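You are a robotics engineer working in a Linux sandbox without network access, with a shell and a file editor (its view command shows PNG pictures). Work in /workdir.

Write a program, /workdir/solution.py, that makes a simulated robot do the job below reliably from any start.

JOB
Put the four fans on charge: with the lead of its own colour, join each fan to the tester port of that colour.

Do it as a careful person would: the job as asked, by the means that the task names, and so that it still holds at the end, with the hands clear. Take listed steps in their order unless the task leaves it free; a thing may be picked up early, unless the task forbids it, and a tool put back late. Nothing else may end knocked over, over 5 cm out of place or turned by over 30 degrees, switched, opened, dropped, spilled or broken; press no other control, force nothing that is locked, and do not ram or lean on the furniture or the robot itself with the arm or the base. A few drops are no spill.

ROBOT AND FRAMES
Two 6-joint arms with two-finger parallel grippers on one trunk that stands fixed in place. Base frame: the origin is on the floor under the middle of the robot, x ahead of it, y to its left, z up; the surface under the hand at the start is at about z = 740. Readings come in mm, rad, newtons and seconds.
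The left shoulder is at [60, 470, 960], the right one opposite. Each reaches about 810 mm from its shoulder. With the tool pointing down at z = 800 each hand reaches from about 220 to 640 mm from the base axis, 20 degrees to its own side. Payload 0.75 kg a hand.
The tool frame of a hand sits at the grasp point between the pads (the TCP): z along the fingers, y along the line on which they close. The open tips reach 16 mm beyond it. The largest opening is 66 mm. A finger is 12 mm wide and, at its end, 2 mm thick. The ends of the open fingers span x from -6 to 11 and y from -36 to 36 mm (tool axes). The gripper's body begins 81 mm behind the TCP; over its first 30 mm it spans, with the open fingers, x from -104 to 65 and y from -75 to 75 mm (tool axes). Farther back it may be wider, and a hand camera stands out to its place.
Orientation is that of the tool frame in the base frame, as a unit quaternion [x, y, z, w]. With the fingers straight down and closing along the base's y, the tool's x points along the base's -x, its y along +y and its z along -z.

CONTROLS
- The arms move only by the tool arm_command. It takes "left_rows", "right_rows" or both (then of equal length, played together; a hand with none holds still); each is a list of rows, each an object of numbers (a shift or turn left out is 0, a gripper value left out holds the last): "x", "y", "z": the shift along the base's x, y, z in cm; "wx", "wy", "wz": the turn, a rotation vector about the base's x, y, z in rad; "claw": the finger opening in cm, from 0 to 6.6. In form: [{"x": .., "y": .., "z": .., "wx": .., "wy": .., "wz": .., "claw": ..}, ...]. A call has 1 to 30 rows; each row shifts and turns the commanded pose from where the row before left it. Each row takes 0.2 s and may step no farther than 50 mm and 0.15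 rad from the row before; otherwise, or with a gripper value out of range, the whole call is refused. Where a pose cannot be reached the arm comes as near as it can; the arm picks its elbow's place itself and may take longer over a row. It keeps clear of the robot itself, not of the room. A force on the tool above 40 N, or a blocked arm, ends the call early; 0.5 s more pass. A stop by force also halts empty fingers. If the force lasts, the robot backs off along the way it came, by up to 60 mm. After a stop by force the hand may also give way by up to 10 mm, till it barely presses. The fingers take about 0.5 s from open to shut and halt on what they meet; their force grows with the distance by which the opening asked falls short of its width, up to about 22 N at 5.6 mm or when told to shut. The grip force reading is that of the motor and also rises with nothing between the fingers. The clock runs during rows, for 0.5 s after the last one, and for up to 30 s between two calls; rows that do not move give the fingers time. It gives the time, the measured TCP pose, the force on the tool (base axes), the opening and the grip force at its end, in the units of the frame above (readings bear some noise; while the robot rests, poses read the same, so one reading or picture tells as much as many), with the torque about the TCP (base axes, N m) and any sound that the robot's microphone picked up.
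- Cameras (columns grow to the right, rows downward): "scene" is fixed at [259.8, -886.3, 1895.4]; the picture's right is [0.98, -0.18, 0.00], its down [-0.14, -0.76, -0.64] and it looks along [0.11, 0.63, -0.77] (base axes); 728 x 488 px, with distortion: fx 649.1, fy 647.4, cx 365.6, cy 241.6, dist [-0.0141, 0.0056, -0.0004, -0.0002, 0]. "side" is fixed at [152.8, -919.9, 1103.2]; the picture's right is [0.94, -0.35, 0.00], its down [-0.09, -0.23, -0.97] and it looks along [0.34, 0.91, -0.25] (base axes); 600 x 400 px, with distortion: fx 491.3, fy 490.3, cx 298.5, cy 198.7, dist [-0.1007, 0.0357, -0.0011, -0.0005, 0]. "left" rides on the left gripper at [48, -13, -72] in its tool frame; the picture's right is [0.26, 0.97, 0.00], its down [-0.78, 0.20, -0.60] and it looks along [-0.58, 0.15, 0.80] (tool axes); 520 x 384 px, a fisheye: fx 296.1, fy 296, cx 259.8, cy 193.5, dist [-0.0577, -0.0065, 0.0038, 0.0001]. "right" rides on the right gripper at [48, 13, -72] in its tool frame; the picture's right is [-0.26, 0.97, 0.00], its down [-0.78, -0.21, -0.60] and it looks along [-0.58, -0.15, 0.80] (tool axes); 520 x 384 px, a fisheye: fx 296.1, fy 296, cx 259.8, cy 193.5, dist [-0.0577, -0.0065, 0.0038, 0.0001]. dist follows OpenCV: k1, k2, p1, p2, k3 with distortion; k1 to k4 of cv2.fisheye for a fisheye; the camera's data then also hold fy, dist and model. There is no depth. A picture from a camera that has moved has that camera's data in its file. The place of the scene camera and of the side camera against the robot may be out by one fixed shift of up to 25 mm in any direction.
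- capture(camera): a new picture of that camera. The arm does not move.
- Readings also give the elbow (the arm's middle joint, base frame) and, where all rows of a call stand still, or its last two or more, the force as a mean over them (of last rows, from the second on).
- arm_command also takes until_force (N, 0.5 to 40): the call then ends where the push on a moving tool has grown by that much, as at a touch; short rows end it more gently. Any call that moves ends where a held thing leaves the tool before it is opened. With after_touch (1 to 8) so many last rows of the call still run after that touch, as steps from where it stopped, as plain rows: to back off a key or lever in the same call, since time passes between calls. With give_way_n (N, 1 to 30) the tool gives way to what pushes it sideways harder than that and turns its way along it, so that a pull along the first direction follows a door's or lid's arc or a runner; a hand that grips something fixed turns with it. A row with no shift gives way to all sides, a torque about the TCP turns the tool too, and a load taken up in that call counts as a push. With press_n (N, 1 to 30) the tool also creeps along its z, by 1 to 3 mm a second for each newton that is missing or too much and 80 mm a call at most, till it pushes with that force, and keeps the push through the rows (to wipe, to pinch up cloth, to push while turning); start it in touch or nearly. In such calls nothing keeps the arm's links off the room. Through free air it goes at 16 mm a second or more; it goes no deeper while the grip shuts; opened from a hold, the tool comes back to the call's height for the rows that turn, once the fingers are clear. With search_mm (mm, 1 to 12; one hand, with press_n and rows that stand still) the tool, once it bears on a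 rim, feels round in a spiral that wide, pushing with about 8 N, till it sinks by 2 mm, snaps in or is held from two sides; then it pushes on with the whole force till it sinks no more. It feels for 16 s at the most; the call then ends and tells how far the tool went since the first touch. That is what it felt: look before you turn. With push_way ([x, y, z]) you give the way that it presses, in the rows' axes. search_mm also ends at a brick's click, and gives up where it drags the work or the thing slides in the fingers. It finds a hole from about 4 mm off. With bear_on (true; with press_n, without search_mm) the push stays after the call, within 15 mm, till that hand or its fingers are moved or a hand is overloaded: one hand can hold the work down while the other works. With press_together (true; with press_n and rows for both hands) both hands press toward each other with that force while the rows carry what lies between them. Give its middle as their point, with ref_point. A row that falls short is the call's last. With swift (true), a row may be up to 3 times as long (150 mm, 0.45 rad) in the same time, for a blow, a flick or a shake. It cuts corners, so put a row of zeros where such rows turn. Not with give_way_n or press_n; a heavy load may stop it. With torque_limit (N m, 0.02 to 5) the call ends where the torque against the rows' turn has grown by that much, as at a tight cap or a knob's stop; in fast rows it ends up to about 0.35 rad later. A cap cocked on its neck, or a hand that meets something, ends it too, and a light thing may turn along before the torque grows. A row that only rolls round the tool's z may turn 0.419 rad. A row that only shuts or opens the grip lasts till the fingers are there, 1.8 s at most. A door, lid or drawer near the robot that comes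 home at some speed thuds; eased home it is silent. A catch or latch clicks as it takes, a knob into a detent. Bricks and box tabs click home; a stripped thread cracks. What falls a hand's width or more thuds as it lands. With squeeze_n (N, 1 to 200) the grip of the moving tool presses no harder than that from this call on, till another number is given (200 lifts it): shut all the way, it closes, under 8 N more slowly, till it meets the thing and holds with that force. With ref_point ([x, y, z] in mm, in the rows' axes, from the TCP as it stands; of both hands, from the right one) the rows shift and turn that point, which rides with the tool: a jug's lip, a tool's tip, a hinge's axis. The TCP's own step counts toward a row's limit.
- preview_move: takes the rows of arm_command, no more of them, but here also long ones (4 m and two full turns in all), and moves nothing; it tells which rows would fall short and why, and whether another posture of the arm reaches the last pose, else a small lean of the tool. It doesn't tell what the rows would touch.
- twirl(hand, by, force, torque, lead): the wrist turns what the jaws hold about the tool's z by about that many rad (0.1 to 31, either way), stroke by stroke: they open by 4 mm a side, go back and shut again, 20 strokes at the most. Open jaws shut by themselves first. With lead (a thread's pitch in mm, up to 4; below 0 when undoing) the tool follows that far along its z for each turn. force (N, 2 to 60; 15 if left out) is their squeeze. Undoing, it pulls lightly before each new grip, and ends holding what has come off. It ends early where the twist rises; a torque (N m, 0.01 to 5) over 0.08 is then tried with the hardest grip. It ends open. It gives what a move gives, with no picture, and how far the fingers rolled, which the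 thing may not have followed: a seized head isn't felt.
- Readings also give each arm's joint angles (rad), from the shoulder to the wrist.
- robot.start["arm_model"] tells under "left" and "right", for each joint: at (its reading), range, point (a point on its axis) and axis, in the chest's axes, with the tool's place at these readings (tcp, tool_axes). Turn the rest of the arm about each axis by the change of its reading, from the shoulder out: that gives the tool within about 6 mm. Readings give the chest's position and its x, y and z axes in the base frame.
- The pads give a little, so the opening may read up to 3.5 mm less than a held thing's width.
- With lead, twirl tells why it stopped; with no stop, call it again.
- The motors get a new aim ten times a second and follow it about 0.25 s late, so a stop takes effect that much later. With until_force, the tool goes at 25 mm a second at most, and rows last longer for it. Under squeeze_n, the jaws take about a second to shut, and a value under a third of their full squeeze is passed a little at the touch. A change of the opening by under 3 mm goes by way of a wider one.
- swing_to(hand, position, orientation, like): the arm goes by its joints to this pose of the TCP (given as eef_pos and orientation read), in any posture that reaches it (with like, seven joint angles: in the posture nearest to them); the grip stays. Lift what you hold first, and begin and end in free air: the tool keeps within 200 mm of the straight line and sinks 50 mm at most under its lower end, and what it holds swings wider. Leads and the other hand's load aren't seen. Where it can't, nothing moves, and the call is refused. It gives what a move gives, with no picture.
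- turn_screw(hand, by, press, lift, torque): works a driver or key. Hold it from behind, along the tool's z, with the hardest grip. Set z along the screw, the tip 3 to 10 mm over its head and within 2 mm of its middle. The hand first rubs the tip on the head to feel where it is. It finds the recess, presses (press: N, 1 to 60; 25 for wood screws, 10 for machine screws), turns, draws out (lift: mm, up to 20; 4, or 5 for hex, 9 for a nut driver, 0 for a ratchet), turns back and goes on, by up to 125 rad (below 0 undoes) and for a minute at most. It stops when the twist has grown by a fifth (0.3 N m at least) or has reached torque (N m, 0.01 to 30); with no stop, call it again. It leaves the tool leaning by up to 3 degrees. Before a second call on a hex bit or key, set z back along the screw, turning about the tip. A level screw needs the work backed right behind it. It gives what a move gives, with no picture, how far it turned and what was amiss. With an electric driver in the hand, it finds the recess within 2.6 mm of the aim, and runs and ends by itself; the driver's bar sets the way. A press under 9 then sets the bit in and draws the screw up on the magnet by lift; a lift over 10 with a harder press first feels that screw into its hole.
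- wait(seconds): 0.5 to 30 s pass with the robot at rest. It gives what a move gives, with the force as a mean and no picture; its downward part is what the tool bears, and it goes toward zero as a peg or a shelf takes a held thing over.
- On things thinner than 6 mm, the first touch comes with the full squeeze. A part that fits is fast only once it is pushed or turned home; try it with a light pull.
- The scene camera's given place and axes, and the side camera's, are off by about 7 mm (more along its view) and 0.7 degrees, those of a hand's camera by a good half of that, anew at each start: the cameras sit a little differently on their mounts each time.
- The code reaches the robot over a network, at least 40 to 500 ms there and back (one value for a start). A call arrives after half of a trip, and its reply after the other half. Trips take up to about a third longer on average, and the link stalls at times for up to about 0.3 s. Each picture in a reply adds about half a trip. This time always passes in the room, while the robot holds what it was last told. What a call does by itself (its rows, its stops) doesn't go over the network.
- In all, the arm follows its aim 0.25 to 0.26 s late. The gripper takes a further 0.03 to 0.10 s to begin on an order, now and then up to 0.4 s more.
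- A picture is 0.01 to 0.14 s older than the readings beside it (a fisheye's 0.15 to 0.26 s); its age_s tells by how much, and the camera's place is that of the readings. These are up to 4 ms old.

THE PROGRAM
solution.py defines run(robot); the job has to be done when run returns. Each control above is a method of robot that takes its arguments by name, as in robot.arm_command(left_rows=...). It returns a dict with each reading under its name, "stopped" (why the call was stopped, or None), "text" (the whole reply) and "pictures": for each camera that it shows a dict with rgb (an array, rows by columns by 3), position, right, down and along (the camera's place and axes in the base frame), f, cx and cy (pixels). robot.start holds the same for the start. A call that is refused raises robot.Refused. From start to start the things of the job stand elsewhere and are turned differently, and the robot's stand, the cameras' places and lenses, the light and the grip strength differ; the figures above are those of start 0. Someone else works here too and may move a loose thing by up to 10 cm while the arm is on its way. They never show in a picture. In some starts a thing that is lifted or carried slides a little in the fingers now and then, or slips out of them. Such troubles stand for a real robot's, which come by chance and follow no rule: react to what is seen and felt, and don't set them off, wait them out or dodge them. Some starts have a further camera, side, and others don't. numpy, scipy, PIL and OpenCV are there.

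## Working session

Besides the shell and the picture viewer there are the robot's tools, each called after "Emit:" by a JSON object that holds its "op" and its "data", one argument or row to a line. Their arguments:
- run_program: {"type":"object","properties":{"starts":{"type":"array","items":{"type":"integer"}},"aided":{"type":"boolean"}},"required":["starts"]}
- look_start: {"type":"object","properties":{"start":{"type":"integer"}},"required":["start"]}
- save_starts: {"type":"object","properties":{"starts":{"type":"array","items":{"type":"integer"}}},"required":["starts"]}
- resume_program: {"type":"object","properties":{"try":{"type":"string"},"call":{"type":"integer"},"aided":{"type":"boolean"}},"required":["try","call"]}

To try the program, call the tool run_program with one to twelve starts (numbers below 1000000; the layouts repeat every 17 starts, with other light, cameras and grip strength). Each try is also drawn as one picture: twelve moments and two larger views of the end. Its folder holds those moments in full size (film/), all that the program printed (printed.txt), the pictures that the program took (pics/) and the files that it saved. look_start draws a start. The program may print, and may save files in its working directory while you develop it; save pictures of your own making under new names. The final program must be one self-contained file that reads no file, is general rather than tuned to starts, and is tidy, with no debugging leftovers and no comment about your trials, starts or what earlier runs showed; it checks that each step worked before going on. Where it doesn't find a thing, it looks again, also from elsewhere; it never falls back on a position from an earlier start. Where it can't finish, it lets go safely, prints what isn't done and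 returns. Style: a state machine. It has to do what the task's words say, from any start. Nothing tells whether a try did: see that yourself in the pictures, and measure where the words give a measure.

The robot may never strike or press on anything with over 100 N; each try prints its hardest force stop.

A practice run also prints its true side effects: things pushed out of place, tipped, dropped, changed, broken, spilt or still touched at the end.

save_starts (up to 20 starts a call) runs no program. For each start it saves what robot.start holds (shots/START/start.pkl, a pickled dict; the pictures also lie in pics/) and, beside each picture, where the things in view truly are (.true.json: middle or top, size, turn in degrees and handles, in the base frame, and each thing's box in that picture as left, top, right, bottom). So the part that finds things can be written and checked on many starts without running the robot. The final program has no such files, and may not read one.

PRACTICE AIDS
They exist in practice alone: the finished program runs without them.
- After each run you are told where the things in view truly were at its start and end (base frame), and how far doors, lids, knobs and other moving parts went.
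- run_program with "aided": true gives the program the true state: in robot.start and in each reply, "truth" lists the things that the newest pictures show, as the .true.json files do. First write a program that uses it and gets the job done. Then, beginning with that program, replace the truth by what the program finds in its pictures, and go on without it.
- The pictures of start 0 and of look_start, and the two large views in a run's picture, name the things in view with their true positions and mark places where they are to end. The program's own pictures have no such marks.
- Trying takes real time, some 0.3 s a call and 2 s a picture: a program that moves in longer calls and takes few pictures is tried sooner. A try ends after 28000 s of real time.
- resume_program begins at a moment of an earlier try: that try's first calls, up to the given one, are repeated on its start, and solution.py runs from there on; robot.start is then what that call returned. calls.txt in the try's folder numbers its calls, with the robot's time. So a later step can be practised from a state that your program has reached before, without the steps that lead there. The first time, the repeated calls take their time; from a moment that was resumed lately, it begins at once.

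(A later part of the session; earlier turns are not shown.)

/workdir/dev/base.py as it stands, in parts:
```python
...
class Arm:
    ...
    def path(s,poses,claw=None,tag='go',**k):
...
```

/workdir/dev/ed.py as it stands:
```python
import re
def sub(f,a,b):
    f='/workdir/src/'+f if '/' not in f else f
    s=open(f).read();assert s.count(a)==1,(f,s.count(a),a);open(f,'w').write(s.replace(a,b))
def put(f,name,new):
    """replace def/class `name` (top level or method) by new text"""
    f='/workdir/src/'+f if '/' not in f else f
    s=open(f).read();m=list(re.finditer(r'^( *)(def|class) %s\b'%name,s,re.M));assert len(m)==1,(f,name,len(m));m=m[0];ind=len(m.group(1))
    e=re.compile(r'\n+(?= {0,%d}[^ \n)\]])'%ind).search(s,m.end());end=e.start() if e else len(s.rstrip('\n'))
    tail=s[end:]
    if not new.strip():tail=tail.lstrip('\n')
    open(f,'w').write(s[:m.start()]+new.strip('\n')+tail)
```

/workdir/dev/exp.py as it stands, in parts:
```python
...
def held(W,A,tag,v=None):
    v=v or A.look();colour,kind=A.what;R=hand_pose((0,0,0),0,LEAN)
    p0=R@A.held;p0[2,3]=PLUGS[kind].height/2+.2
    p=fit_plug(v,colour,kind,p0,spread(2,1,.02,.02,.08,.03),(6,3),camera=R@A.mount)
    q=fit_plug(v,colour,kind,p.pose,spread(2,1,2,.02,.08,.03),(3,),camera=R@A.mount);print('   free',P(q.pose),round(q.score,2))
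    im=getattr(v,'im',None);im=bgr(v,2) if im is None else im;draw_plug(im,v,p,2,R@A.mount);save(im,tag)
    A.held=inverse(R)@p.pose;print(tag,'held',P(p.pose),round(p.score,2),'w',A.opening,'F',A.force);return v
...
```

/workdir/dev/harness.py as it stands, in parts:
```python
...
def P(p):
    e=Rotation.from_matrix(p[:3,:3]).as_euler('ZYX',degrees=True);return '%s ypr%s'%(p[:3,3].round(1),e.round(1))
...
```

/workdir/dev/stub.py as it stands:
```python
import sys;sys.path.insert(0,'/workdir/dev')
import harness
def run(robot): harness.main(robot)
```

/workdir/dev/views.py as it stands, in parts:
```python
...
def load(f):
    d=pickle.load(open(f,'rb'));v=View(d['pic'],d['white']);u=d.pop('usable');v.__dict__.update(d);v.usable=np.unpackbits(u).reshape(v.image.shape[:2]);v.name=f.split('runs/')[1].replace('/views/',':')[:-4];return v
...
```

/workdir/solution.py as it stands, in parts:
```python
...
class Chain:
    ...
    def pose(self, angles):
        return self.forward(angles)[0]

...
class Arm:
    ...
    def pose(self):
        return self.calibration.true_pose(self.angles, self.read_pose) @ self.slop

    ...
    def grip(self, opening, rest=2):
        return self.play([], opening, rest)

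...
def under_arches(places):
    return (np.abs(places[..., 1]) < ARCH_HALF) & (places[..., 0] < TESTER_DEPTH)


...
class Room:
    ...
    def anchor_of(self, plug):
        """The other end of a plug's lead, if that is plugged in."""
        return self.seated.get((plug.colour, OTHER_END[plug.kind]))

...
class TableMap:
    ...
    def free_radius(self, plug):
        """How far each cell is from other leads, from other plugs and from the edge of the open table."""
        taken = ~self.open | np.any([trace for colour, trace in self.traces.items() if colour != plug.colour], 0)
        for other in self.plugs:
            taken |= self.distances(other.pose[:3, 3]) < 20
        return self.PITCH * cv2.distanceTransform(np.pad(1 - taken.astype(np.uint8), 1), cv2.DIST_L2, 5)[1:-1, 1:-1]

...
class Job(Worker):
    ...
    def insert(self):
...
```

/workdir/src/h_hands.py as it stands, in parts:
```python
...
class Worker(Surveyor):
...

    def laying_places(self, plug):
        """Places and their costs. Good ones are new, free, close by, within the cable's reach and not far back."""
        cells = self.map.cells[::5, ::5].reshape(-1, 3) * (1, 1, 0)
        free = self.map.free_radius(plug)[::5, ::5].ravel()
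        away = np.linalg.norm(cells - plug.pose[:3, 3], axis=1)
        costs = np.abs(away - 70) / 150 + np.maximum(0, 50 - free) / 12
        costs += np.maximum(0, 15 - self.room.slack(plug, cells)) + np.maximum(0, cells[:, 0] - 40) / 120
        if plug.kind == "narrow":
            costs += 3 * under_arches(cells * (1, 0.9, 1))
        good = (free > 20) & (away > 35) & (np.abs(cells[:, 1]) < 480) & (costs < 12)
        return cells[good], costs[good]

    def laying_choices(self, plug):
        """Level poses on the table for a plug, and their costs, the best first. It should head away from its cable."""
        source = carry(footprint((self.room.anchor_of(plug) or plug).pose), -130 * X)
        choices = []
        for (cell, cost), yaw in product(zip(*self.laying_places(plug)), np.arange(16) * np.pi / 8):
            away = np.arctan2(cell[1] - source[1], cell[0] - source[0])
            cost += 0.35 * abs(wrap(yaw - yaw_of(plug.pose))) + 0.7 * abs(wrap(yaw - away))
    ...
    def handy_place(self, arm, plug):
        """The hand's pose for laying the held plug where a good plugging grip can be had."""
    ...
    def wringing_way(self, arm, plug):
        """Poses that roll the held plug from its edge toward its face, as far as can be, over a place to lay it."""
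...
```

```bash
cd /workdir; cp old/final_v1.py solution.py; bash dev/brief.sh 055_start143 | cut -c1-1100
```

```text
#### 055_start143
inspect724 shows:gwT shows:pwT shows:ywT shows:bwT straighten730 g15.4 !741:pop, pop unplug IN inspect760 shows:gwT shows:gnF shows:pwT shows:gnF shows:gnN shows:ywT shows:bwT..
778 gn(1.5) A778[gn 37,35,64 y11 p9 r-48]. free783[39,36,64 y3 p20 r25 s0.80 fre l] drag[-49, 85].
794 gn(2.0) A794[gn 40,31,59 y15]. free797[40,34,61 y14 p-4 r86 s0.80 fre l] drag[-51, 83]..
811 gn(2.5) A811[gn 1,61,61 y10 p7 r83].. free817[1,61,64 y12 p13 r69 s0.61 fre l] drag[-93, 61].....
840 gn(3.0)..................
900 gn(6.0)............. restart941 g14.9 !954:pop unplug !956:pop, pop draw_out IN inspect984 shows:pnF shows:pwF shows:gwT shows:pnF shows:pwF shows:pnF shows:pwF shows:ywT shows:bwT
996 pw(1.0). A999[pw -116,178,5 y148].. A1005[pw -38,112,4 y126].. pick1013[-39,110,10 y98 p12 r33 s0.89 rel l] g7.4@11 draw_out relocate1030 wring
1048 pw(2.0). A1051[pw -34,396,4 y10]. pick1056[-33,398,3 y10 s1.00 del l] g15.3 IN.
1090 pn(1.5) A1090[pn -186,88,5 y-158]. pick1095[-186,88,8 y-152 p21 r2 s0.92 del l] g11.9 IN
1128 gn(0.0) A1128[gn -123,333,8 y117 p2 r90].. pick1134[-120,332,9 y119 p3 r-71 s0.70 del l] g7.2 A1147[gn -120,334,8 y120 p3 r-71]. pick1149[-116,331,16 y120 p14 r-79 s0.85 rel l] blind g7.2 relocate1160 wring.
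1180 gn(0.7) A1180[gn -182,331,4 y107]. pick1183[-181,330,8 y110 p6 r117 s0.92 del l] g7.2 A1195[gn -180,329,8 y110 p3 r121]. pick1197[-179,327,9 y123 p5 r103 s0.92 rel l] g7.2 relocate1216 wring.
1236 gn(1.4) A1236[gn -178,352,5 y108]. pick1239[-177,353,8 y111 p7 r117 s0.92 del l] g7.1 A1251[gn -176,353,8 y110 p3 r120]. pick1253[-174,351,10 y118 p5 r104 s0.76 rel l] g7.2 relocate1264 wring.
1284 gn(2.1) A1284[gn -205,287,7 y121 p1 r94]. pick1287[-205,287,6 y121 p1 r91 s0.86 rel l] g7.1@12 relocate1300 wring.
1320 gn(2.6) A1320[gn -182,347,3 y109]. pick1323[-182,346,8 y111 p4 r115 s0.92 del l] g7.3 A1335[gn -181,345,8 y112 p2 r118]. pick1337[-181,345,12 y128 p22 r-66 s0.89 rel l] blind g7.4 relocate1347 wringFAIL handy[None].
1359 gn(3.3) A1359[gn -182,344,7 y120 p2 r99]. pick1364[-181,345,12 y129 p22 r-65 s0.80 del l] g7.5@7 A1377[gn -178,345,12 y132 p19 r-70] !1382:reach goFAIL[-182, 323, 34]
1382 gn(4.5) A1382[gn -181,345,12 y129 p22 r-65]. pick1386[-179,341,9 y123 p3 r107 s0.92 rel l] g7.2 relocate1396 wring.
1416 gn(5.0) A1416[gn -202,278,10 y122 p0 r71]. pick1419[-203,279,5 y122 p1 r89 s0.92 rel l] g7.8@12 relocate1432 wring.
1452 gn(5.5) A1452[gn -182,347,4 y107]. pick1455[-179,344,11 y111 p9 r119 s0.86 rel l] g7.4 relocate1466 wring.
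1486 gn(6.0) A1486[gn -201,285,10 y119 p-5 r69]. pick1489[-201,286,5 y118 p0 r89 s0.92 rel l] g7.5@12 relocate1502 wring.
1522 gn(6.5) A1522[gn -178,352,5 y112]. pick1525[-189,361,10 y114 p4 r-42 s0.71 rel l] blind g7.1 relocate1536 wring.
1556 gn(7.0) A1556[gn -187,294,7 y117 p5 r103]. pick1559[-184,293,8 y119 p2 r107 s0.76 del l] g7.4 A1571[gn -185,293,8 y119 p1 r108]. pick1573[-187,296,6 y127 p1 r90 s0.89 rel l] g7.7 relocate1584 wring.
1604 gn(7.7) A1604[gn -126,352,6 y89]. pick1609[-130,360,12 y88 p-2 r-41 s0.75 rel l] blind g7.4 relocate1620 wring restart1638 g14.9 !1649:pop unplug draw_out IN.
1680 gn(0.0) A1680[gn -135,310,10 y83 p7 r71]. pick1684[-134,307,13 y90 p24 r-76 s0.80 del l] g7.5 A1697[gn -132,307,13 y92 p21 r-78].. pick1703[-134,309,7 y91 p2 r89 s0.72 rel l] g7.3 relocate1714 wring.
1734 gn(0.7) A1734[gn -153,374,5 y90]. pick1738[-152,372,8 y92 p2 r-54 s0.92 rel l] g13.1 relocate1749 handy[-110,425 y90].
1761 gn(1.2) A1761[gn -104,374,4 y88].. pick1767[-103,374,8 y88 p2 r-66 s0.92 del l] g7.2 A1780[gn -103,374,8 y88 p2 r-66]. pick1782[-103,373,8 y89 p6 r100 s0.92 rel l] g7.3 relocate1793 wring.
1814 gn(1.9) A1814[gn -123,395,5 y93]. pick1818[-123,395,8 y93 p2 r-56 s0.92 rel l] g7.6 relocate1829 wring.
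1850 gn(2.4) A1850[gn -142,433,5 y93]. pick1853[-141,433,5 y94 s0.84 del l] g11.7 IN inspect1884 shows:pwT shows:gwT shows:gnN shows:ywT shows:bwT finish1893
END seated 8 calls 1897 t 3548.0 {('blue', 'wide'): 3.6, ('yellow', 'narrow'): 0.5, ('purple', 'narrow'): 1.5, ('green', 'narrow'): 2.4, ('purple', 'wide'): 2.0}
```

```bash
cd /workdir; grep -E "wway|^== relocate" runs/055_start143/out.txt | cut -c1-120; grep -E "wway" runs/0{46,53}_*/out.txt | cut -c1-120
```

```text
== relocate call 1030 t=1751 ('purple', 'wide') sb 1.5 
  wway 4 [-185.   125.    94.5] ypr[157.5  -0.   74.5]
== relocate call 1160 t=1982 ('green', 'narrow') sb 0.2 
  wway 5 [-185.   325.   117.5] ypr[112.5  -0.   85.9]
== relocate call 1216 t=2090 ('green', 'narrow') sb 0.9 
  wway 5 [-185.   400.   117.5] ypr[112.5  -0.   85.9]
== relocate call 1264 t=2190 ('green', 'narrow') sb 1.6 
  wway 5 [-185.   275.   117.5] ypr[112.5  -0.   85.9]
== relocate call 1300 t=2277 ('green', 'narrow') sb 2.1 
  wway 5 [-185.   350.   117.5] ypr[112.5  -0.   85.9]
== relocate call 1347 t=2377 ('green', 'narrow') sb 2.8 
  wway 0 []
== relocate call 1396 t=2491 ('green', 'narrow') sb 4.5 
  wway 5 [-185.   275.   117.5] ypr[112.5  -0.   85.9]
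== relocate call 1432 t=2579 ('green', 'narrow') sb 5.0 
  wway 5 [-185.   350.   117.5] ypr[112.5  -0.   85.9]
== relocate call 1466 t=2663 ('green', 'narrow') sb 5.5 
  wway 5 [-185.   275.   117.5] ypr[112.5  -0.   85.9]
== relocate call 1502 t=2749 ('green', 'narrow') sb 6.0 
  wway 5 [-185.   350.   117.5] ypr[112.5  -0.   85.9]
== relocate call 1536 t=2833 ('green', 'narrow') sb 6.5 
  wway 5 [-185.   300.   117.5] ypr[112.5  -0.   85.9]
== relocate call 1584 t=2933 ('green', 'narrow') sb 7.2 
  wway 5 [-135.   350.   117.5] ypr[90.  -0.  85.9]
== relocate call 1620 t=3018 ('green', 'narrow') sb 7.7 
  wway 5 [-135.   425.   117.5] ypr[90.  -0.  85.9]
== relocate call 1714 t=3196 ('green', 'narrow') sb 0.2 
  wway 5 [-160.   375.   117.5] ypr[90.   0.  85.9]
== relocate call 1749 t=3281 ('green', 'narrow') sb 0.7 
== relocate call 1793 t=3336 ('green', 'narrow') sb 1.4 
  wway 5 [-135.   425.   117.5] ypr[90.   0.  85.9]
== relocate call 1829 t=3421 ('green', 'narrow') sb 1.9 
  wway 5 [-160.   450.   117.5] ypr[90.  -0.  85.9]
runs/046_start103/out.txt:  wway 5 [ 40.  475.  117.5] ypr[45.  -0.  85.9]
runs/046_start89/out.txt:  wway 5 [-110.   400.   117.5] ypr[45.  -0.  85.9]
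runs/046_start90/out.txt:  wway 5 [ 215.  -250.   117.5] ypr[-22.5   0.   85.9]
runs/046_start92/out.txt:  wway 5 [  40.  -400.   117.5] ypr[  0.    0.  -85.9]
runs/046_start92/out.txt:  wway 5 [-85.  375.  117.5] ypr[67.5 -0.  85.9]
runs/046_start93/out.txt:  wway 2 [-10.  350.   48.5] ypr[67.5  0.  51.6]
runs/053_start138/out.txt:  wway 5 [-185.   375.   117.5] ypr[90.  -0.  85.9]
runs/053_start139/out.txt:  wway 5 [-10.  375.  117.5] ypr[ 0.  -0.  85.9]
runs/053_start139/out.txt:  wway 5 [-35.  425.  117.5] ypr[45.   0.  85.9]
runs/053_start140/out.txt:  wway 5 [-110.   400.   117.5] ypr[45.   0.  85.9]
runs/053_start142/out.txt:  wway 5 [-85.  350.  117.5] ypr[  0.   -0.  -85.9]
runs/053_start143/out.txt:  wway 0 []
runs/053_start143/out.txt:  wway 5 [-185.   300.   117.5] ypr[112.5  -0.   85.9]
runs/053_start143/out.txt:  wway 5 [-185.   300.   117.5] ypr[112.5  -0.   85.9]
runs/053_start143/out.txt:  wway 5 [-185.   375.   117.5] ypr[112.5   0.   85.9]
runs/053_start143/out.txt:  wway 5 [-35.  375.  117.5] ypr[ 45.   -0.  -85.9]
```

```bash
cd /workdir; cat > dev/t63.py <<'P'
import re,glob,numpy as np
PY={'green':125,'purple':42,'blue':-42,'yellow':-125}
num=lambda s:[float(x) for x in re.findall(r'-?\d+\.?\d*',s)]
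for f in sorted(glob.glob('/workdir/runs/0[456]*/out.txt')):
    L=open(f).read().split('\n');key=None
    for i,l in enumerate(L):
        m=re.match(r"== (\w+) call (\d+) t=\d+ \('(\w+)', '(\w+)'\)",l)
        if m:key=m.groups()
        if l.startswith('  wway') and not l.startswith('  wway 0') and any('wring True' in x for x in L[i:i+4]):
            n=num(l);x,y=n[1:3]
            res=None
            for j in range(i,len(L)):
                if L[j].startswith('== pick') and "'%s', '%s'"%key[2:] in L[j]: pk=L[j]
                if L[j].startswith('  grasp') and "'%s', '%s'"%key[2:] in pk: res=L[j];break
            if res: 
                a=num(pk.split(' sb ')[1])
                print(f[14:-8],key[1],key[2][0]+key[3][0],int(n[0]),'%4d %4d y%4d r%3d'%(x,y,n[4],n[6]),'slack %4d'%(390-np.hypot(x+59,y-PY[key[2]])) if key[3]=='narrow' else '     -    ','-> r%4d'%a[6],' '.join(res.split()[3:7:3]))
P
python3 dev/t63.py
```

```text
Traceback (most recent call last):
  File "/workdir/dev/t63.py", line 14, in <module>
    if L[j].startswith('  grasp') and "'%s', '%s'"%key[2:] in pk: res=L[j];break
                                                              ^^
NameError: name 'pk' is not defined
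```

```bash
cd /workdir; sed -i 's/            res=None/            res=None;pk=""/' dev/t63.py; python3 dev/t63.py
```

```text
042_start79 486 pn 4 -105  350 y  90 r 74 slack   78 -> r  -5 12.2 0
042_start79 763 pn 5 -180  350 y 112 r 85 slack   59 -> r -19 12.0 0
044_start84 234 pn 5  -35  400 y  22 r 85 slack   31 -> r   0 12.0 0
044_start85 255 pn 5 -135  400 y  45 r 85 slack   24 -> r   0 11.7 0
044_start85 350 gn 5 -160  425 y  67 r 85 slack   73 -> r -43 14.0 0
044_start85 376 gn 2  -85  400 y  67 r 51 slack  113 -> r -44 11.5 -40
044_start87 282 gn 5   40  425 y  22 r 85 slack   74 -> r -57 11.9 -39
044_start88 84 gw 5   40  300 y -45 r-85      -     -> r  57 0.3 39
044_start91 479 pn 5 -110  350 y  90 r 85 slack   77 -> r   0 11.6 0
046_start103 254 gw 5   40  475 y  45 r 85      -     -> r   0 15.1 0
046_start89 345 pn 5 -110  400 y  45 r 85 slack   28 -> r   0 11.9 0
046_start90 161 yw 5  215 -250 y -22 r 85      -     -> r   0 15.2 11
046_start92 292 bw 5   40 -400 y   0 r-85      -     -> r   1 11.7 0
046_start92 709 pn 5  -85  375 y  67 r 85 slack   55 -> r   0 11.7 0
046_start93 334 pn 2  -10  350 y  67 r 51 slack   78 -> r  -9 12.0 0
053_start138 443 pn 5 -185  375 y  90 r 85 slack   33 -> r   0 11.8 0
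053_start139 462 gn 5  -10  375 y   0 r 85 slack  135 -> r   3 12.0 0
053_start139 608 gn 5  -35  425 y  45 r 85 slack   89 -> r -22 11.9 -16
053_start140 364 pn 5 -110  400 y  45 r 85 slack   28 -> r   0 11.6 0
053_start142 654 pn 5  -85  350 y   0 r-85 slack   80 -> r   0 11.6 0
053_start143 320 bw 5 -185  300 y 112 r 85      -     -> r  91 8.2 0
053_start143 387 bw 5 -185  375 y 112 r 85      -     -> r -73 7.8 11
053_start143 434 bw 5  -35  375 y  45 r-85      -     -> r   0 15.0 0
055_start143 1030 pw 4 -185  125 y 157 r 74      -     -> r   0 15.3 0
055_start143 1160 gn 5 -185  325 y 112 r 85 slack  153 -> r 116 7.2 0
055_start143 1216 gn 5 -185  400 y 112 r 85 slack   87 -> r 117 7.1 0
055_start143 1264 gn 5 -185  275 y 112 r 85 slack  194 -> r  91 7.1 12
055_start143 1300 gn 5 -185  350 y 112 r 85 slack  132 -> r 114 7.3 1
055_start143 1396 gn 5 -185  275 y 112 r 85 slack  194 -> r  89 7.8 12
055_start143 1432 gn 5 -185  350 y 112 r 85 slack  132 -> r 119 7.4 1
055_start143 1466 gn 5 -185  275 y 112 r 85 slack  194 -> r  89 7.5 12
055_start143 1502 gn 5 -185  350 y 112 r 85 slack  132 -> r -42 7.1 0
055_start143 1536 gn 5 -185  300 y 112 r 85 slack  174 -> r 107 7.4 0
055_start143 1584 gn 5 -135  350 y  90 r 85 slack  152 -> r -40 7.4 0
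055_start143 1620 gn 5 -135  425 y  90 r 85 slack   80 -> r -75 7.5 0
055_start143 1714 gn 5 -160  375 y  90 r 85 slack  120 -> r -54 13.1 1
055_start143 1793 gn 5 -135  425 y  90 r 85 slack   80 -> r -56 7.6 1
055_start143 1829 gn 5 -160  450 y  90 r 85 slack   49 -> r   0 11.7 1
```

```bash
cd /workdir; ls -l --time-style=+%H:%M runs/055_start143/ck | sed -n '2p;$p'; ls -l --time-style=+%H:%M runs/055_start143/solution.py runs/054_start142/out.txt; cat > /tmp/e2.py <<'P'
import sys;sys.path.insert(0,'/workdir/dev')
from ed import *
put('h_hands.py','laying_places','''
    def laying_places(self, plug):
        """Places and their costs. Good ones are new, free, close by and not far back.

        A lead that is plugged in should be nearly stretched, since a slack one curls and turns its plug on edge.
        """
        cells = self.map.cells[::5, ::5].reshape(-1, 3) * (1, 1, 0)
        free = self.map.free_radius(plug)[::5, ::5].ravel()
        away = np.linalg.norm(cells - plug.pose[:3, 3], axis=1)
        costs = np.abs(away - 70) / 150 + np.maximum(0, 50 - free) / 12 + np.maximum(0, cells[:, 0] - 40) / 120
        if self.room.anchor_of(plug):
            slack = self.room.slack(plug, cells)
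            costs += np.maximum(0, 20 - slack) + np.maximum(0, slack - 45) / 40
        if plug.kind == "narrow":
            costs += 3 * under_arches(cells * (1, 0.9, 1))
        good = (free > 20) & (away > 35) & (np.abs(cells[:, 1]) < 480) & (costs < 14)
        return cells[good], costs[good]
''')
P
python3 /tmp/e2.py
cat > dev/t64.py <<'P'
import sys;sys.path.insert(0,'/workdir/dev')
from harness import *
for f in sys.argv[1:]:
    r,c=f.split(':');job,name=pickle.load(open(glob.glob('/workdir/runs/%s*/ck/%04d.pkl'%(r,int(c)))[0],'rb'))
    for a in job.arms.values():a.__dict__.setdefault('refused',[]);a.__dict__.setdefault('dead_ends',[])
    arm=job.grip.arm;t=time.process_time();w=job.wringing_way(arm,job.plug);t1=time.process_time();h=job.handy_place(arm,job.plug)
    sl=lambda p:job.room.slack(job.plug,(p@arm.held.pose)[:3,3]*(1,1,0))
    print(f,name,job.plug[:2],len(w),w and (P(w[-1]@arm.held.pose),'sl%d'%sl(w[-1])),'%.1fs'%(t1-t),'|',h is not None and (P(h@arm.held.pose),'sl%d'%sl(h)),'%.1fs'%(time.process_time()-t1))
P
python3 dev/t64.py 055:1160 055:1264 055:1347 055:1714 053_start139:462 053_start139:608 053_start140:364 053_start142:654 053_start143:596 053_start143:679 053_start143:847
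```

```text
-rw-r--r-- 1 agent agent 801385 09:50 0724.pkl
-rw-r--r-- 1 agent agent 801494 10:33 1893.pkl
-rw-r--r-- 1 agent agent 6149 09:35 runs/054_start142/out.txt
-rw-r--r-- 1 agent agent  128 09:36 runs/055_start143/solution.py
055:1160 relocate ('green', 'narrow') 5 ('[-160.   450.   117.5] ypr[90.   0.  85.9]', 'sl48') 0.1s | ('[-110.   475.     4.3] ypr[90.  0. -0.]', 'sl34') 0.1s
055:1264 relocate ('green', 'narrow') 5 ('[-185.   450.   117.5] ypr[112.5  -0.   85.9]', 'sl40') 0.1s | ('[-110.   475.     4.3] ypr[90. -0.  0.]', 'sl34') 0.1s
055:1347 relocate ('green', 'narrow') 0 [] 5.6s | False 19.2s
055:1714 relocate ('green', 'narrow') 5 ('[-160.   450.   117.5] ypr[90.   0.  85.9]', 'sl48') 0.1s | ('[-110.   475.     4.3] ypr[90. -0.  0.]', 'sl34') 0.1s
053_start139:462 relocate ('green', 'narrow') 5 ('[ 40.  450.  117.5] ypr[45.   0.  85.9]', 'sl48') 0.1s | ('[ 40.  450.    4.3] ypr[45.  0.  0.]', 'sl48') 0.1s
053_start139:608 relocate ('green', 'narrow') 5 ('[-110.   475.   117.5] ypr[67.5  0.  85.9]', 'sl34') 0.2s | ('[-35.  475.    4.3] ypr[67.5 -0.   0. ]', 'sl37') 0.1s
053_start140:364 relocate ('purple', 'narrow') 5 ('[-110.   400.   117.5] ypr[45.   0.  85.9]', 'sl27') 1.3s | ('[ 15.  375.    4.3] ypr[67.5  0.  -0. ]', 'sl47') 0.1s
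053_start142:654 relocate ('purple', 'narrow') 5 ('[-35.  400.  117.5] ypr[ 22.5  -0.  -85.9]', 'sl29') 0.9s | ('[-60.  400.    4.3] ypr[67.5  0.   0. ]', 'sl30') 0.1s
053_start143:596 relocate ('purple', 'narrow') 0 [] 0.1s | ('[ 15.  375.    4.3] ypr[67.5  0.   0. ]', 'sl47') 0.1s
053_start143:679 relocate ('green', 'narrow') 0 [] 0.1s | ('[ 40.  450.    8.4] ypr[67.5  0.  -0. ]', 'sl48') 0.1s
053_start143:847 relocate ('purple', 'wide') 0 [] 0.1s | ('[-160.   -75.     4.7] ypr[-135.    0.    0.]', 'sl74') 0.1s
```

```bash
cd /workdir; cp -r src old/src_v10; cp dev/stub.py solution.py; python3 dev/build.py
```

```text
lines 2163 long []
```

Emit:
{"op": "run_program", "data": {
  "starts": [154,156,159,160,164,171,173,176,177,181]
}}

```text
start 154: the program ran to its end; ended at 654 s after 513 calls; force stops 0; side effects: none; picture: runs/056_start154/film.png
truly, at the start (base frame, mm): purple lead middle [278.0, 438.0, 742.0]; purple wide plug middle [398.0, 459.0, 744.0], turned -92.0 degrees; purple narrow plug middle [395.0, 411.0, 744.0], turned -92.0 degrees; green lead middle [601.0, 107.0, 743.0]; green wide plug middle [608.0, 231.0, 744.0], turned -47.0 degrees; green narrow plug middle [632.0, 193.0, 744.0], turned -52.0 degrees; yellow lead middle [266.0, -92.0, 741.0]; yellow wide plug middle [387.0, -107.0, 744.0], turned -109.0 degrees; yellow narrow plug middle [370.0, -152.0, 744.0], turned -109.0 degrees; blue lead middle [455.0, -390.0, 742.0]; blue wide plug middle [551.0, -314.0, 744.0], turned -63.0 degrees; blue narrow plug middle [571.0, -357.0, 744.0], turned -63.0 degrees; hand fan middle [555.0, 103.0, 898.0], turned -90.0 degrees; hand fan middle [555.0, -109.0, 898.0], turned -90.0 degrees; hand fan middle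 [555.0, 209.0, 898.0], turned -90.0 degrees; hand fan middle [555.0, -3.0, 898.0], turned -90.0 degrees
truly, at the end (base frame, mm): purple lead middle [402.0, 185.0, 793.0]; purple wide plug middle [447.0, 92.0, 771.0], turned -90.0 degrees; purple narrow plug middle [511.0, 209.0, 870.0], turned -90.0 degrees; green lead middle [476.0, 121.0, 823.0]; green wide plug middle [448.0, 175.0, 771.0], turned -90.0 degrees; green narrow plug middle [511.0, 103.0, 870.0], turned -90.0 degrees; yellow lead middle [392.0, -18.0, 787.0]; yellow wide plug middle [447.0, -75.0, 771.0], turned -91.0 degrees; yellow narrow plug middle [512.0, -3.0, 870.0], turned -90.0 degrees; blue lead middle [383.0, -83.0, 790.0]; blue wide plug middle [448.0, 8.0, 771.0], turned -90.0 degrees; blue narrow plug middle [511.0, -109.0, 870.0], turned -90.0 degrees; hand fan middle [555.0, 209.0, 898.0], turned -90.0 degrees
seated 8 t=654 sb=2.5

start 156: the program ran to its end; ended at 735 s after 541 calls; force stops 0; side effects: none; picture: runs/056_start156/film.png
truly, at the start (base frame, mm): purple lead middle [402.0, 535.0, 742.0]; purple wide plug middle [516.0, 491.0, 744.0], turned -122.0 degrees; purple narrow plug middle [489.0, 451.0, 744.0], turned -122.0 degrees; green lead middle [565.0, 321.0, 743.0]; green wide plug middle [631.0, 259.0, 744.0], turned -114.0 degrees; green narrow plug middle [611.0, 216.0, 744.0], turned -114.0 degrees; yellow lead middle [382.0, -181.0, 742.0]; yellow wide plug middle [502.0, -198.0, 744.0], turned -103.0 degrees; yellow narrow plug middle [493.0, -212.0, 744.0], turned -102.0 degrees; blue lead middle [454.0, -292.0, 742.0]; blue wide plug middle [564.0, -344.0, 744.0], turned -125.0 degrees; blue narrow plug middle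 [535.0, -381.0, 744.0], turned -128.0 degrees; hand fan middle [555.0, -109.0, 898.0], turned -90.0 degrees; hand fan middle [555.0, -3.0, 898.0], turned -90.0 degrees; hand fan middle [555.0, 103.0, 898.0], turned -90.0 degrees; hand fan middle [555.0, 209.0, 898.0], turned -90.0 degrees
truly, at the end (base frame, mm): purple lead middle [402.0, 195.0, 780.0]; purple wide plug middle [447.0, 92.0, 770.0], turned -90.0 degrees; purple narrow plug middle [511.0, 209.0, 870.0], turned 90.0 degrees; green lead middle [413.0, 170.0, 784.0]; green wide plug middle [447.0, 175.0, 771.0], turned -90.0 degrees; green narrow plug middle [511.0, 103.0, 871.0], turned 90.0 degrees; yellow lead middle [383.0, -6.0, 804.0]; yellow wide plug middle [448.0, -75.0, 771.0], turned -90.0 degrees; yellow narrow plug middle [512.0, -3.0, 871.0], turned -90.0 degrees; blue lead middle [386.0, -88.0, 789.0]; blue wide plug middle [447.0, 8.0, 771.0], turned -90.0 degrees; blue narrow plug middle [512.0, -109.0, 871.0], turned -90.0 degrees; hand fan middle [555.0, 209.0, 898.0], turned -90.0 degrees
seated 8 t=735 sb=4.7

start 159: the program ran to its end; ended at 569 s after 438 calls; force stops 0; side effects: none; picture: runs/056_start159/film.png
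truly, at the start (base frame, mm): purple lead middle [404.0, 400.0, 742.0]; purple wide plug middle [511.0, 414.0, 744.0], turned -72.0 degrees; purple narrow plug middle [524.0, 368.0, 744.0], turned -72.0 degrees; green lead middle [296.0, 319.0, 742.0]; green wide plug middle [407.0, 370.0, 744.0], turned -77.0 degrees; green narrow plug middle [417.0, 323.0, 744.0], turned -77.0 degrees; yellow lead middle [272.0, -276.0, 742.0]; yellow wide plug middle [370.0, -205.0, 744.0], turned -64.0 degrees; yellow narrow plug middle [390.0, -249.0, 744.0], turned -65.0 degrees; blue lead middle [334.0, -341.0, 742.0]; blue wide plug middle [454.0, -317.0, 744.0], turned -90.0 degrees; blue narrow plug middle [452.0, -365.0, 744.0], turned -90.0 degrees; hand fan middle [455.0, 209.0, 898.0], turned -90.0 degrees; hand fan middle [455.0, 103.0, 898.0], turned -90.0 degrees; hand fan middle [455.0, -109.0, 898.0], turned -90.0 degrees; hand fan middle [455.0, -3.0, 898.0], turned -90.0 degrees
truly, at the end (base frame, mm): purple lead middle [307.0, 194.0, 804.0]; purple wide plug middle [347.0, 92.0, 771.0], turned -90.0 degrees; purple narrow plug middle [411.0, 209.0, 871.0], turned 90.0 degrees; green lead middle [308.0, 183.0, 822.0]; green wide plug middle [347.0, 175.0, 771.0], turned -90.0 degrees; green narrow plug middle [411.0, 104.0, 871.0], turned -92.0 degrees; yellow lead middle [282.0, -6.0, 805.0]; yellow wide plug middle [348.0, -75.0, 771.0], turned -90.0 degrees; yellow narrow plug middle [411.0, -3.0, 870.0], turned -90.0 degrees; blue lead middle [286.0, -87.0, 790.0]; blue wide plug middle [348.0, 8.0, 771.0], turned -90.0 degrees; blue narrow plug middle [412.0, -108.0, 871.0], turned -90.0 degrees; hand fan middle [455.0, 209.0, 898.0], turned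 -90.0 degrees
seated 8 t=569 sb=1.0

start 160: the program ran to its end; ended at 1257 s after 858 calls; force stops 1, the hardest at 40 N; side effects: none; picture: runs/056_start160/film.png
truly, at the start (base frame, mm): purple lead middle [338.0, 607.0, 742.0]; purple wide plug middle [450.0, 560.0, 744.0], turned -124.0 degrees; purple narrow plug middle [422.0, 521.0, 744.0], turned -124.0 degrees; green lead middle [419.0, 478.0, 742.0]; green wide plug middle [540.0, 504.0, 744.0], turned -94.0 degrees; green narrow plug middle [535.0, 456.0, 744.0], turned -94.0 degrees; yellow lead middle [279.0, -175.0, 743.0]; yellow wide plug middle [371.0, -95.0, 744.0], turned -60.0 degrees; yellow narrow plug middle [394.0, -137.0, 745.0], turned -60.0 degrees; blue lead middle [417.0, -150.0, 742.0]; blue wide plug middle [538.0, -137.0, 744.0], turned -95.0 degrees; blue narrow plug middle [533.0, -185.0, 744.0], turned -95.0 degrees; hand fan middle [505.0, 309.0, 898.0], turned -90.0 degrees; hand fan middle [505.0, 203.0, 898.0], turned -90.0 degrees; hand fan middle [505.0, -9.0, 898.0], turned -90.0 degrees; hand fan middle [505.0, 97.0, 898.0], turned -90.0 degrees
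truly, at the end (base frame, mm): purple lead middle [352.0, 293.0, 781.0]; purple wide plug middle [398.0, 192.0, 771.0], turned -90.0 degrees; purple narrow plug middle [461.0, 309.0, 871.0], turned 89.0 degrees; green lead middle [383.0, 268.0, 797.0]; green wide plug middle [397.0, 275.0, 771.0], turned -90.0 degrees; green narrow plug middle [461.0, 203.0, 871.0], turned -90.0 degrees; yellow lead middle [321.0, 63.0, 820.0]; yellow wide plug middle [397.0, 25.0, 771.0], turned -90.0 degrees; yellow narrow plug middle [461.0, 97.0, 871.0], turned -90.0 degrees; blue lead middle [352.0, 47.0, 793.0]; blue wide plug middle [398.0, 108.0, 771.0], turned 90.0 degrees; blue narrow plug middle [461.0, -9.0, 871.0], turned -91.0 degrees; hand fan middle [505.0, 309.0, 898.0], turned -90.0 degrees; hand fan middle [505.0, 203.0, 898.0], turned -90.0 degrees
seated 8 t=1257 sb=11.9

start 164: the program ran to its end; ended at 690 s after 521 calls; force stops 0; side effects: none; picture: runs/056_start164/film.png
truly, at the start (base frame, mm): purple lead middle [402.0, 539.0, 742.0]; purple wide plug middle [522.0, 521.0, 744.0], turned -110.0 degrees; purple narrow plug middle [505.0, 476.0, 744.0], turned -110.0 degrees; green lead middle [279.0, 266.0, 742.0]; green wide plug middle [400.0, 281.0, 744.0], turned -94.0 degrees; green narrow plug middle [395.0, 234.0, 744.0], turned -94.0 degrees; yellow lead middle [284.0, -131.0, 742.0]; yellow wide plug middle [390.0, -71.0, 744.0], turned -72.0 degrees; yellow narrow plug middle [404.0, -117.0, 744.0], turned -72.0 degrees; blue lead middle [448.0, -269.0, 742.0]; blue wide plug middle [557.0, -217.0, 744.0], turned -76.0 degrees; blue narrow plug middle [568.0, -264.0, 744.0], turned -76.0 degrees; hand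 fan middle [555.0, -59.0, 898.0], turned -90.0 degrees; hand fan middle [555.0, 259.0, 898.0], turned -90.0 degrees; hand fan middle [555.0, 47.0, 898.0], turned -90.0 degrees; hand fan middle [555.0, 153.0, 898.0], turned -90.0 degrees
truly, at the end (base frame, mm): purple lead middle [398.0, 233.0, 813.0]; purple wide plug middle [448.0, 142.0, 771.0], turned -90.0 degrees; purple narrow plug middle [512.0, 259.0, 871.0], turned 90.0 degrees; green lead middle [389.0, 213.0, 831.0]; green wide plug middle [448.0, 225.0, 771.0], turned -90.0 degrees; green narrow plug middle [511.0, 153.0, 871.0], turned -90.0 degrees; yellow lead middle [401.0, 41.0, 784.0]; yellow wide plug middle [448.0, -25.0, 771.0], turned -90.0 degrees; yellow narrow plug middle [511.0, 47.0, 870.0], turned -90.0 degrees; blue lead middle [386.0, -33.0, 786.0]; blue wide plug middle [447.0, 58.0, 771.0], turned -90.0 degrees; blue narrow plug middle [512.0, -59.0, 870.0], turned -90.0 degrees; hand fan middle [555.0, 259.0, 898.0], turned -90.0 degrees
seated 8 t=690 sb=5.0

start 171: the program ran to its end; ended at 727 s after 538 calls; force stops 0; side effects: none; picture: runs/056_start171/film.png
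truly, at the start (base frame, mm): purple lead middle [278.0, 438.0, 742.0]; purple wide plug middle [398.0, 459.0, 744.0], turned -92.0 degrees; purple narrow plug middle [395.0, 411.0, 744.0], turned -92.0 degrees; green lead middle [601.0, 107.0, 743.0]; green wide plug middle [608.0, 231.0, 744.0], turned -47.0 degrees; green narrow plug middle [632.0, 193.0, 744.0], turned -52.0 degrees; yellow lead middle [266.0, -92.0, 741.0]; yellow wide plug middle [387.0, -107.0, 744.0], turned -109.0 degrees; yellow narrow plug middle [370.0, -152.0, 744.0], turned -109.0 degrees; blue lead middle [455.0, -390.0, 742.0]; blue wide plug middle [551.0, -314.0, 744.0], turned -63.0 degrees; blue narrow plug middle [571.0, -357.0, 744.0], turned -63.0 degrees; hand fan middle [555.0, -109.0, 898.0], turned -90.0 degrees; hand fan middle [555.0, -3.0, 898.0], turned -90.0 degrees; hand fan middle [555.0, 103.0, 898.0], turned -90.0 degrees; hand fan middle [555.0, 209.0, 898.0], turned -90.0 degrees
truly, at the end (base frame, mm): purple lead middle [415.0, 176.0, 785.0]; purple wide plug middle [447.0, 92.0, 771.0], turned -90.0 degrees; purple narrow plug middle [511.0, 209.0, 870.0], turned -90.0 degrees; green lead middle [433.0, 130.0, 789.0]; green wide plug middle [447.0, 175.0, 771.0], turned -90.0 degrees; green narrow plug middle [512.0, 103.0, 871.0], turned -90.0 degrees; yellow lead middle [390.0, -20.0, 789.0]; yellow wide plug middle [447.0, -75.0, 771.0], turned -91.0 degrees; yellow narrow plug middle [512.0, -3.0, 871.0], turned -90.0 degrees; blue lead middle [380.0, -82.0, 794.0]; blue wide plug middle [448.0, 8.0, 771.0], turned -90.0 degrees; blue narrow plug middle [511.0, -108.0, 871.0], turned -90.0 degrees; hand fan middle [555.0, 209.0, 898.0], turned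 -90.0 degrees
seated 8 t=727 sb=3.5

start 173: the program ran to its end; ended at 1025 s after 786 calls; force stops 0; side effects: none; picture: runs/056_start173/film.png
truly, at the start (base frame, mm): purple lead middle [402.0, 535.0, 742.0]; purple wide plug middle [516.0, 491.0, 744.0], turned -122.0 degrees; purple narrow plug middle [489.0, 451.0, 744.0], turned -122.0 degrees; green lead middle [565.0, 321.0, 743.0]; green wide plug middle [631.0, 259.0, 744.0], turned -114.0 degrees; green narrow plug middle [611.0, 216.0, 744.0], turned -114.0 degrees; yellow lead middle [382.0, -181.0, 742.0]; yellow wide plug middle [502.0, -198.0, 744.0], turned -103.0 degrees; yellow narrow plug middle [493.0, -212.0, 744.0], turned -102.0 degrees; blue lead middle [454.0, -292.0, 742.0]; blue wide plug middle [564.0, -344.0, 744.0], turned -125.0 degrees; blue narrow plug middle [535.0, -381.0, 744.0], turned -128.0 degrees; hand fan middle [555.0, 209.0, 898.0], turned -90.0 degrees; hand fan middle [555.0, -109.0, 898.0], turned -90.0 degrees; hand fan middle [555.0, 103.0, 898.0], turned -90.0 degrees; hand fan middle [555.0, -3.0, 898.0], turned -90.0 degrees
truly, at the end (base frame, mm): purple lead middle [408.0, 187.0, 781.0]; purple wide plug middle [448.0, 92.0, 771.0], turned -90.0 degrees; purple narrow plug middle [511.0, 209.0, 870.0], turned -90.0 degrees; green lead middle [419.0, 158.0, 789.0]; green wide plug middle [447.0, 175.0, 771.0], turned -90.0 degrees; green narrow plug middle [511.0, 103.0, 870.0], turned 90.0 degrees; yellow lead middle [385.0, -4.0, 802.0]; yellow wide plug middle [448.0, -75.0, 771.0], turned -90.0 degrees; yellow narrow plug middle [511.0, -3.0, 870.0], turned -90.0 degrees; blue lead middle [387.0, -87.0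, 787.0]; blue wide plug middle [448.0, 8.0, 771.0], turned -90.0 degrees; blue narrow plug middle [511.0, -109.0, 871.0], turned -90.0 degrees; hand fan middle [555.0, 209.0, 898.0], turned -90.0 degrees
seated 8 t=1025 sb=2.5

start 176: the program ran to its end; ended at 587 s after 460 calls; force stops 0; side effects: none; picture: runs/056_start176/film.png
truly, at the start (base frame, mm): purple lead middle [404.0, 399.0, 742.0]; purple wide plug middle [511.0, 414.0, 744.0], turned -72.0 degrees; purple narrow plug middle [525.0, 368.0, 744.0], turned -72.0 degrees; green lead middle [296.0, 319.0, 742.0]; green wide plug middle [407.0, 370.0, 744.0], turned -77.0 degrees; green narrow plug middle [417.0, 323.0, 744.0], turned -77.0 degrees; yellow lead middle [272.0, -277.0, 742.0]; yellow wide plug middle [370.0, -205.0, 744.0], turned -64.0 degrees; yellow narrow plug middle [389.0, -249.0, 744.0], turned -65.0 degrees; blue lead middle [334.0, -341.0, 742.0]; blue wide plug middle [453.0, -317.0, 744.0], turned -90.0 degrees; blue narrow plug middle [452.0, -365.0, 744.0], turned -90.0 degrees; hand fan middle [455.0, -3.0, 898.0], turned -90.0 degrees; hand fan middle [455.0, -109.0, 898.0], turned -90.0 degrees; hand fan middle [455.0, 209.0, 898.0], turned -90.0 degrees; hand fan middle [455.0, 103.0, 898.0], turned -90.0 degrees
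truly, at the end (base frame, mm): purple lead middle [292.0, 183.0, 801.0]; purple wide plug middle [347.0, 92.0, 771.0], turned -90.0 degrees; purple narrow plug middle [411.0, 209.0, 869.0], turned 90.0 degrees; green lead middle [286.0, 159.0, 817.0]; green wide plug middle [347.0, 175.0, 771.0], turned -89.0 degrees; green narrow plug middle [412.0, 103.0, 871.0], turned -90.0 degrees; yellow lead middle [279.0, -10.0, 811.0]; yellow wide plug middle [347.0, -75.0, 771.0], turned -90.0 degrees; yellow narrow plug middle [411.0, -3.0, 872.0], turned -90.0 degrees; blue lead middle [284.0, -87.0, 792.0]; blue wide plug middle [348.0, 8.0, 771.0], turned -90.0 degrees; blue narrow plug middle [411.0, -109.0, 871.0], turned -90.0 degrees; hand fan middle [455.0, 209.0, 898.0], turned -90.0 degrees
seated 8 t=587 sb=2.0

start 177: the program ran to its end; ended at 645 s after 490 calls; force stops 0; side effects: none; picture: runs/056_start177/film.png
truly, at the start (base frame, mm): purple lead middle [337.0, 607.0, 742.0]; purple wide plug middle [450.0, 561.0, 744.0], turned -124.0 degrees; purple narrow plug middle [422.0, 522.0, 744.0], turned -124.0 degrees; green lead middle [419.0, 478.0, 742.0]; green wide plug middle [540.0, 504.0, 744.0], turned -94.0 degrees; green narrow plug middle [535.0, 456.0, 744.0], turned -94.0 degrees; yellow lead middle [280.0, -174.0, 743.0]; yellow wide plug middle [371.0, -95.0, 744.0], turned -60.0 degrees; yellow narrow plug middle [394.0, -137.0, 745.0], turned -60.0 degrees; blue lead middle [418.0, -150.0, 742.0]; blue wide plug middle [538.0, -137.0, 744.0], turned -95.0 degrees; blue narrow plug middle [533.0, -185.0, 744.0], turned -95.0 degrees; hand fan middle [505.0, 309.0, 898.0], turned -90.0 degrees;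 hand fan middle [505.0, -9.0, 898.0], turned -90.0 degrees; hand fan middle [505.0, 97.0, 898.0], turned -90.0 degrees; hand fan middle [505.0, 203.0, 898.0], turned -90.0 degrees
truly, at the end (base frame, mm): purple lead middle [366.0, 286.0, 784.0]; purple wide plug middle [397.0, 192.0, 771.0], turned -90.0 degrees; purple narrow plug middle [461.0, 309.0, 870.0], turned -89.0 degrees; green lead middle [377.0, 253.0, 787.0]; green wide plug middle [397.0, 275.0, 771.0], turned -90.0 degrees; green narrow plug middle [461.0, 203.0, 870.0], turned -89.0 degrees; yellow lead middle [375.0, 107.0, 801.0]; yellow wide plug middle [397.0, 26.0, 770.0], turned -92.0 degrees; yellow narrow plug middle [462.0, 98.0, 871.0], turned -90.0 degrees; blue lead middle [388.0, 92.0, 805.0]; blue wide plug middle [397.0, 108.0, 771.0], turned -89.0 degrees; blue narrow plug middle [461.0, -9.0, 871.0], turned 90.0 degrees; hand fan middle [505.0, 309.0, 898.0], turned -90.0 degrees; hand fan middle [505.0, 203.0, 898.0], turned -90.0 degrees
seated 8 t=644 sb=2.0

start 181: the program ran to its end; ended at 588 s after 461 calls; force stops 0; side effects: none; picture: runs/056_start181/film.png
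truly, at the start (base frame, mm): purple lead middle [402.0, 539.0, 742.0]; purple wide plug middle [522.0, 521.0, 744.0], turned -110.0 degrees; purple narrow plug middle [505.0, 476.0, 744.0], turned -110.0 degrees; green lead middle [279.0, 266.0, 742.0]; green wide plug middle [400.0, 281.0, 744.0], turned -94.0 degrees; green narrow plug middle [395.0, 234.0, 744.0], turned -94.0 degrees; yellow lead middle [284.0, -131.0, 742.0]; yellow wide plug middle [390.0, -71.0, 744.0], turned -72.0 degrees; yellow narrow plug middle [404.0, -117.0, 744.0], turned -72.0 degrees; blue lead middle [448.0, -269.0, 742.0]; blue wide plug middle [557.0, -217.0, 744.0], turned -76.0 degrees; blue narrow plug middle [568.0, -264.0, 744.0], turned -76.0 degrees; hand fan middle [555.0, 259.0, 898.0], turned -90.0 degrees; hand fan middle [555.0, 153.0, 898.0], turned -90.0 degrees; hand fan middle [555.0, -59.0, 898.0], turned -90.0 degrees; hand fan middle [555.0, 47.0, 898.0], turned -90.0 degrees
truly, at the end (base frame, mm): purple lead middle [396.0, 244.0, 792.0]; purple wide plug middle [447.0, 142.0, 771.0], turned -90.0 degrees; purple narrow plug middle [511.0, 259.0, 869.0], turned 90.0 degrees; green lead middle [397.0, 160.0, 804.0]; green wide plug middle [447.0, 225.0, 771.0], turned -90.0 degrees; green narrow plug middle [512.0, 153.0, 871.0], turned 90.0 degrees; yellow lead middle [397.0, 39.0, 782.0]; yellow wide plug middle [447.0, -25.0, 771.0], turned -90.0 degrees; yellow narrow plug middle [511.0, 47.0, 869.0], turned -90.0 degrees; blue lead middle [386.0, -34.0, 787.0]; blue wide plug middle [447.0, 58.0, 771.0], turned -90.0 degrees; blue narrow plug middle [512.0, -59.0, 871.0], turned -90.0 degrees; hand fan middle [555.0, 259.0, 898.0], turned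 -90.0 degrees
seated 8 t=588 sb=2.5
```

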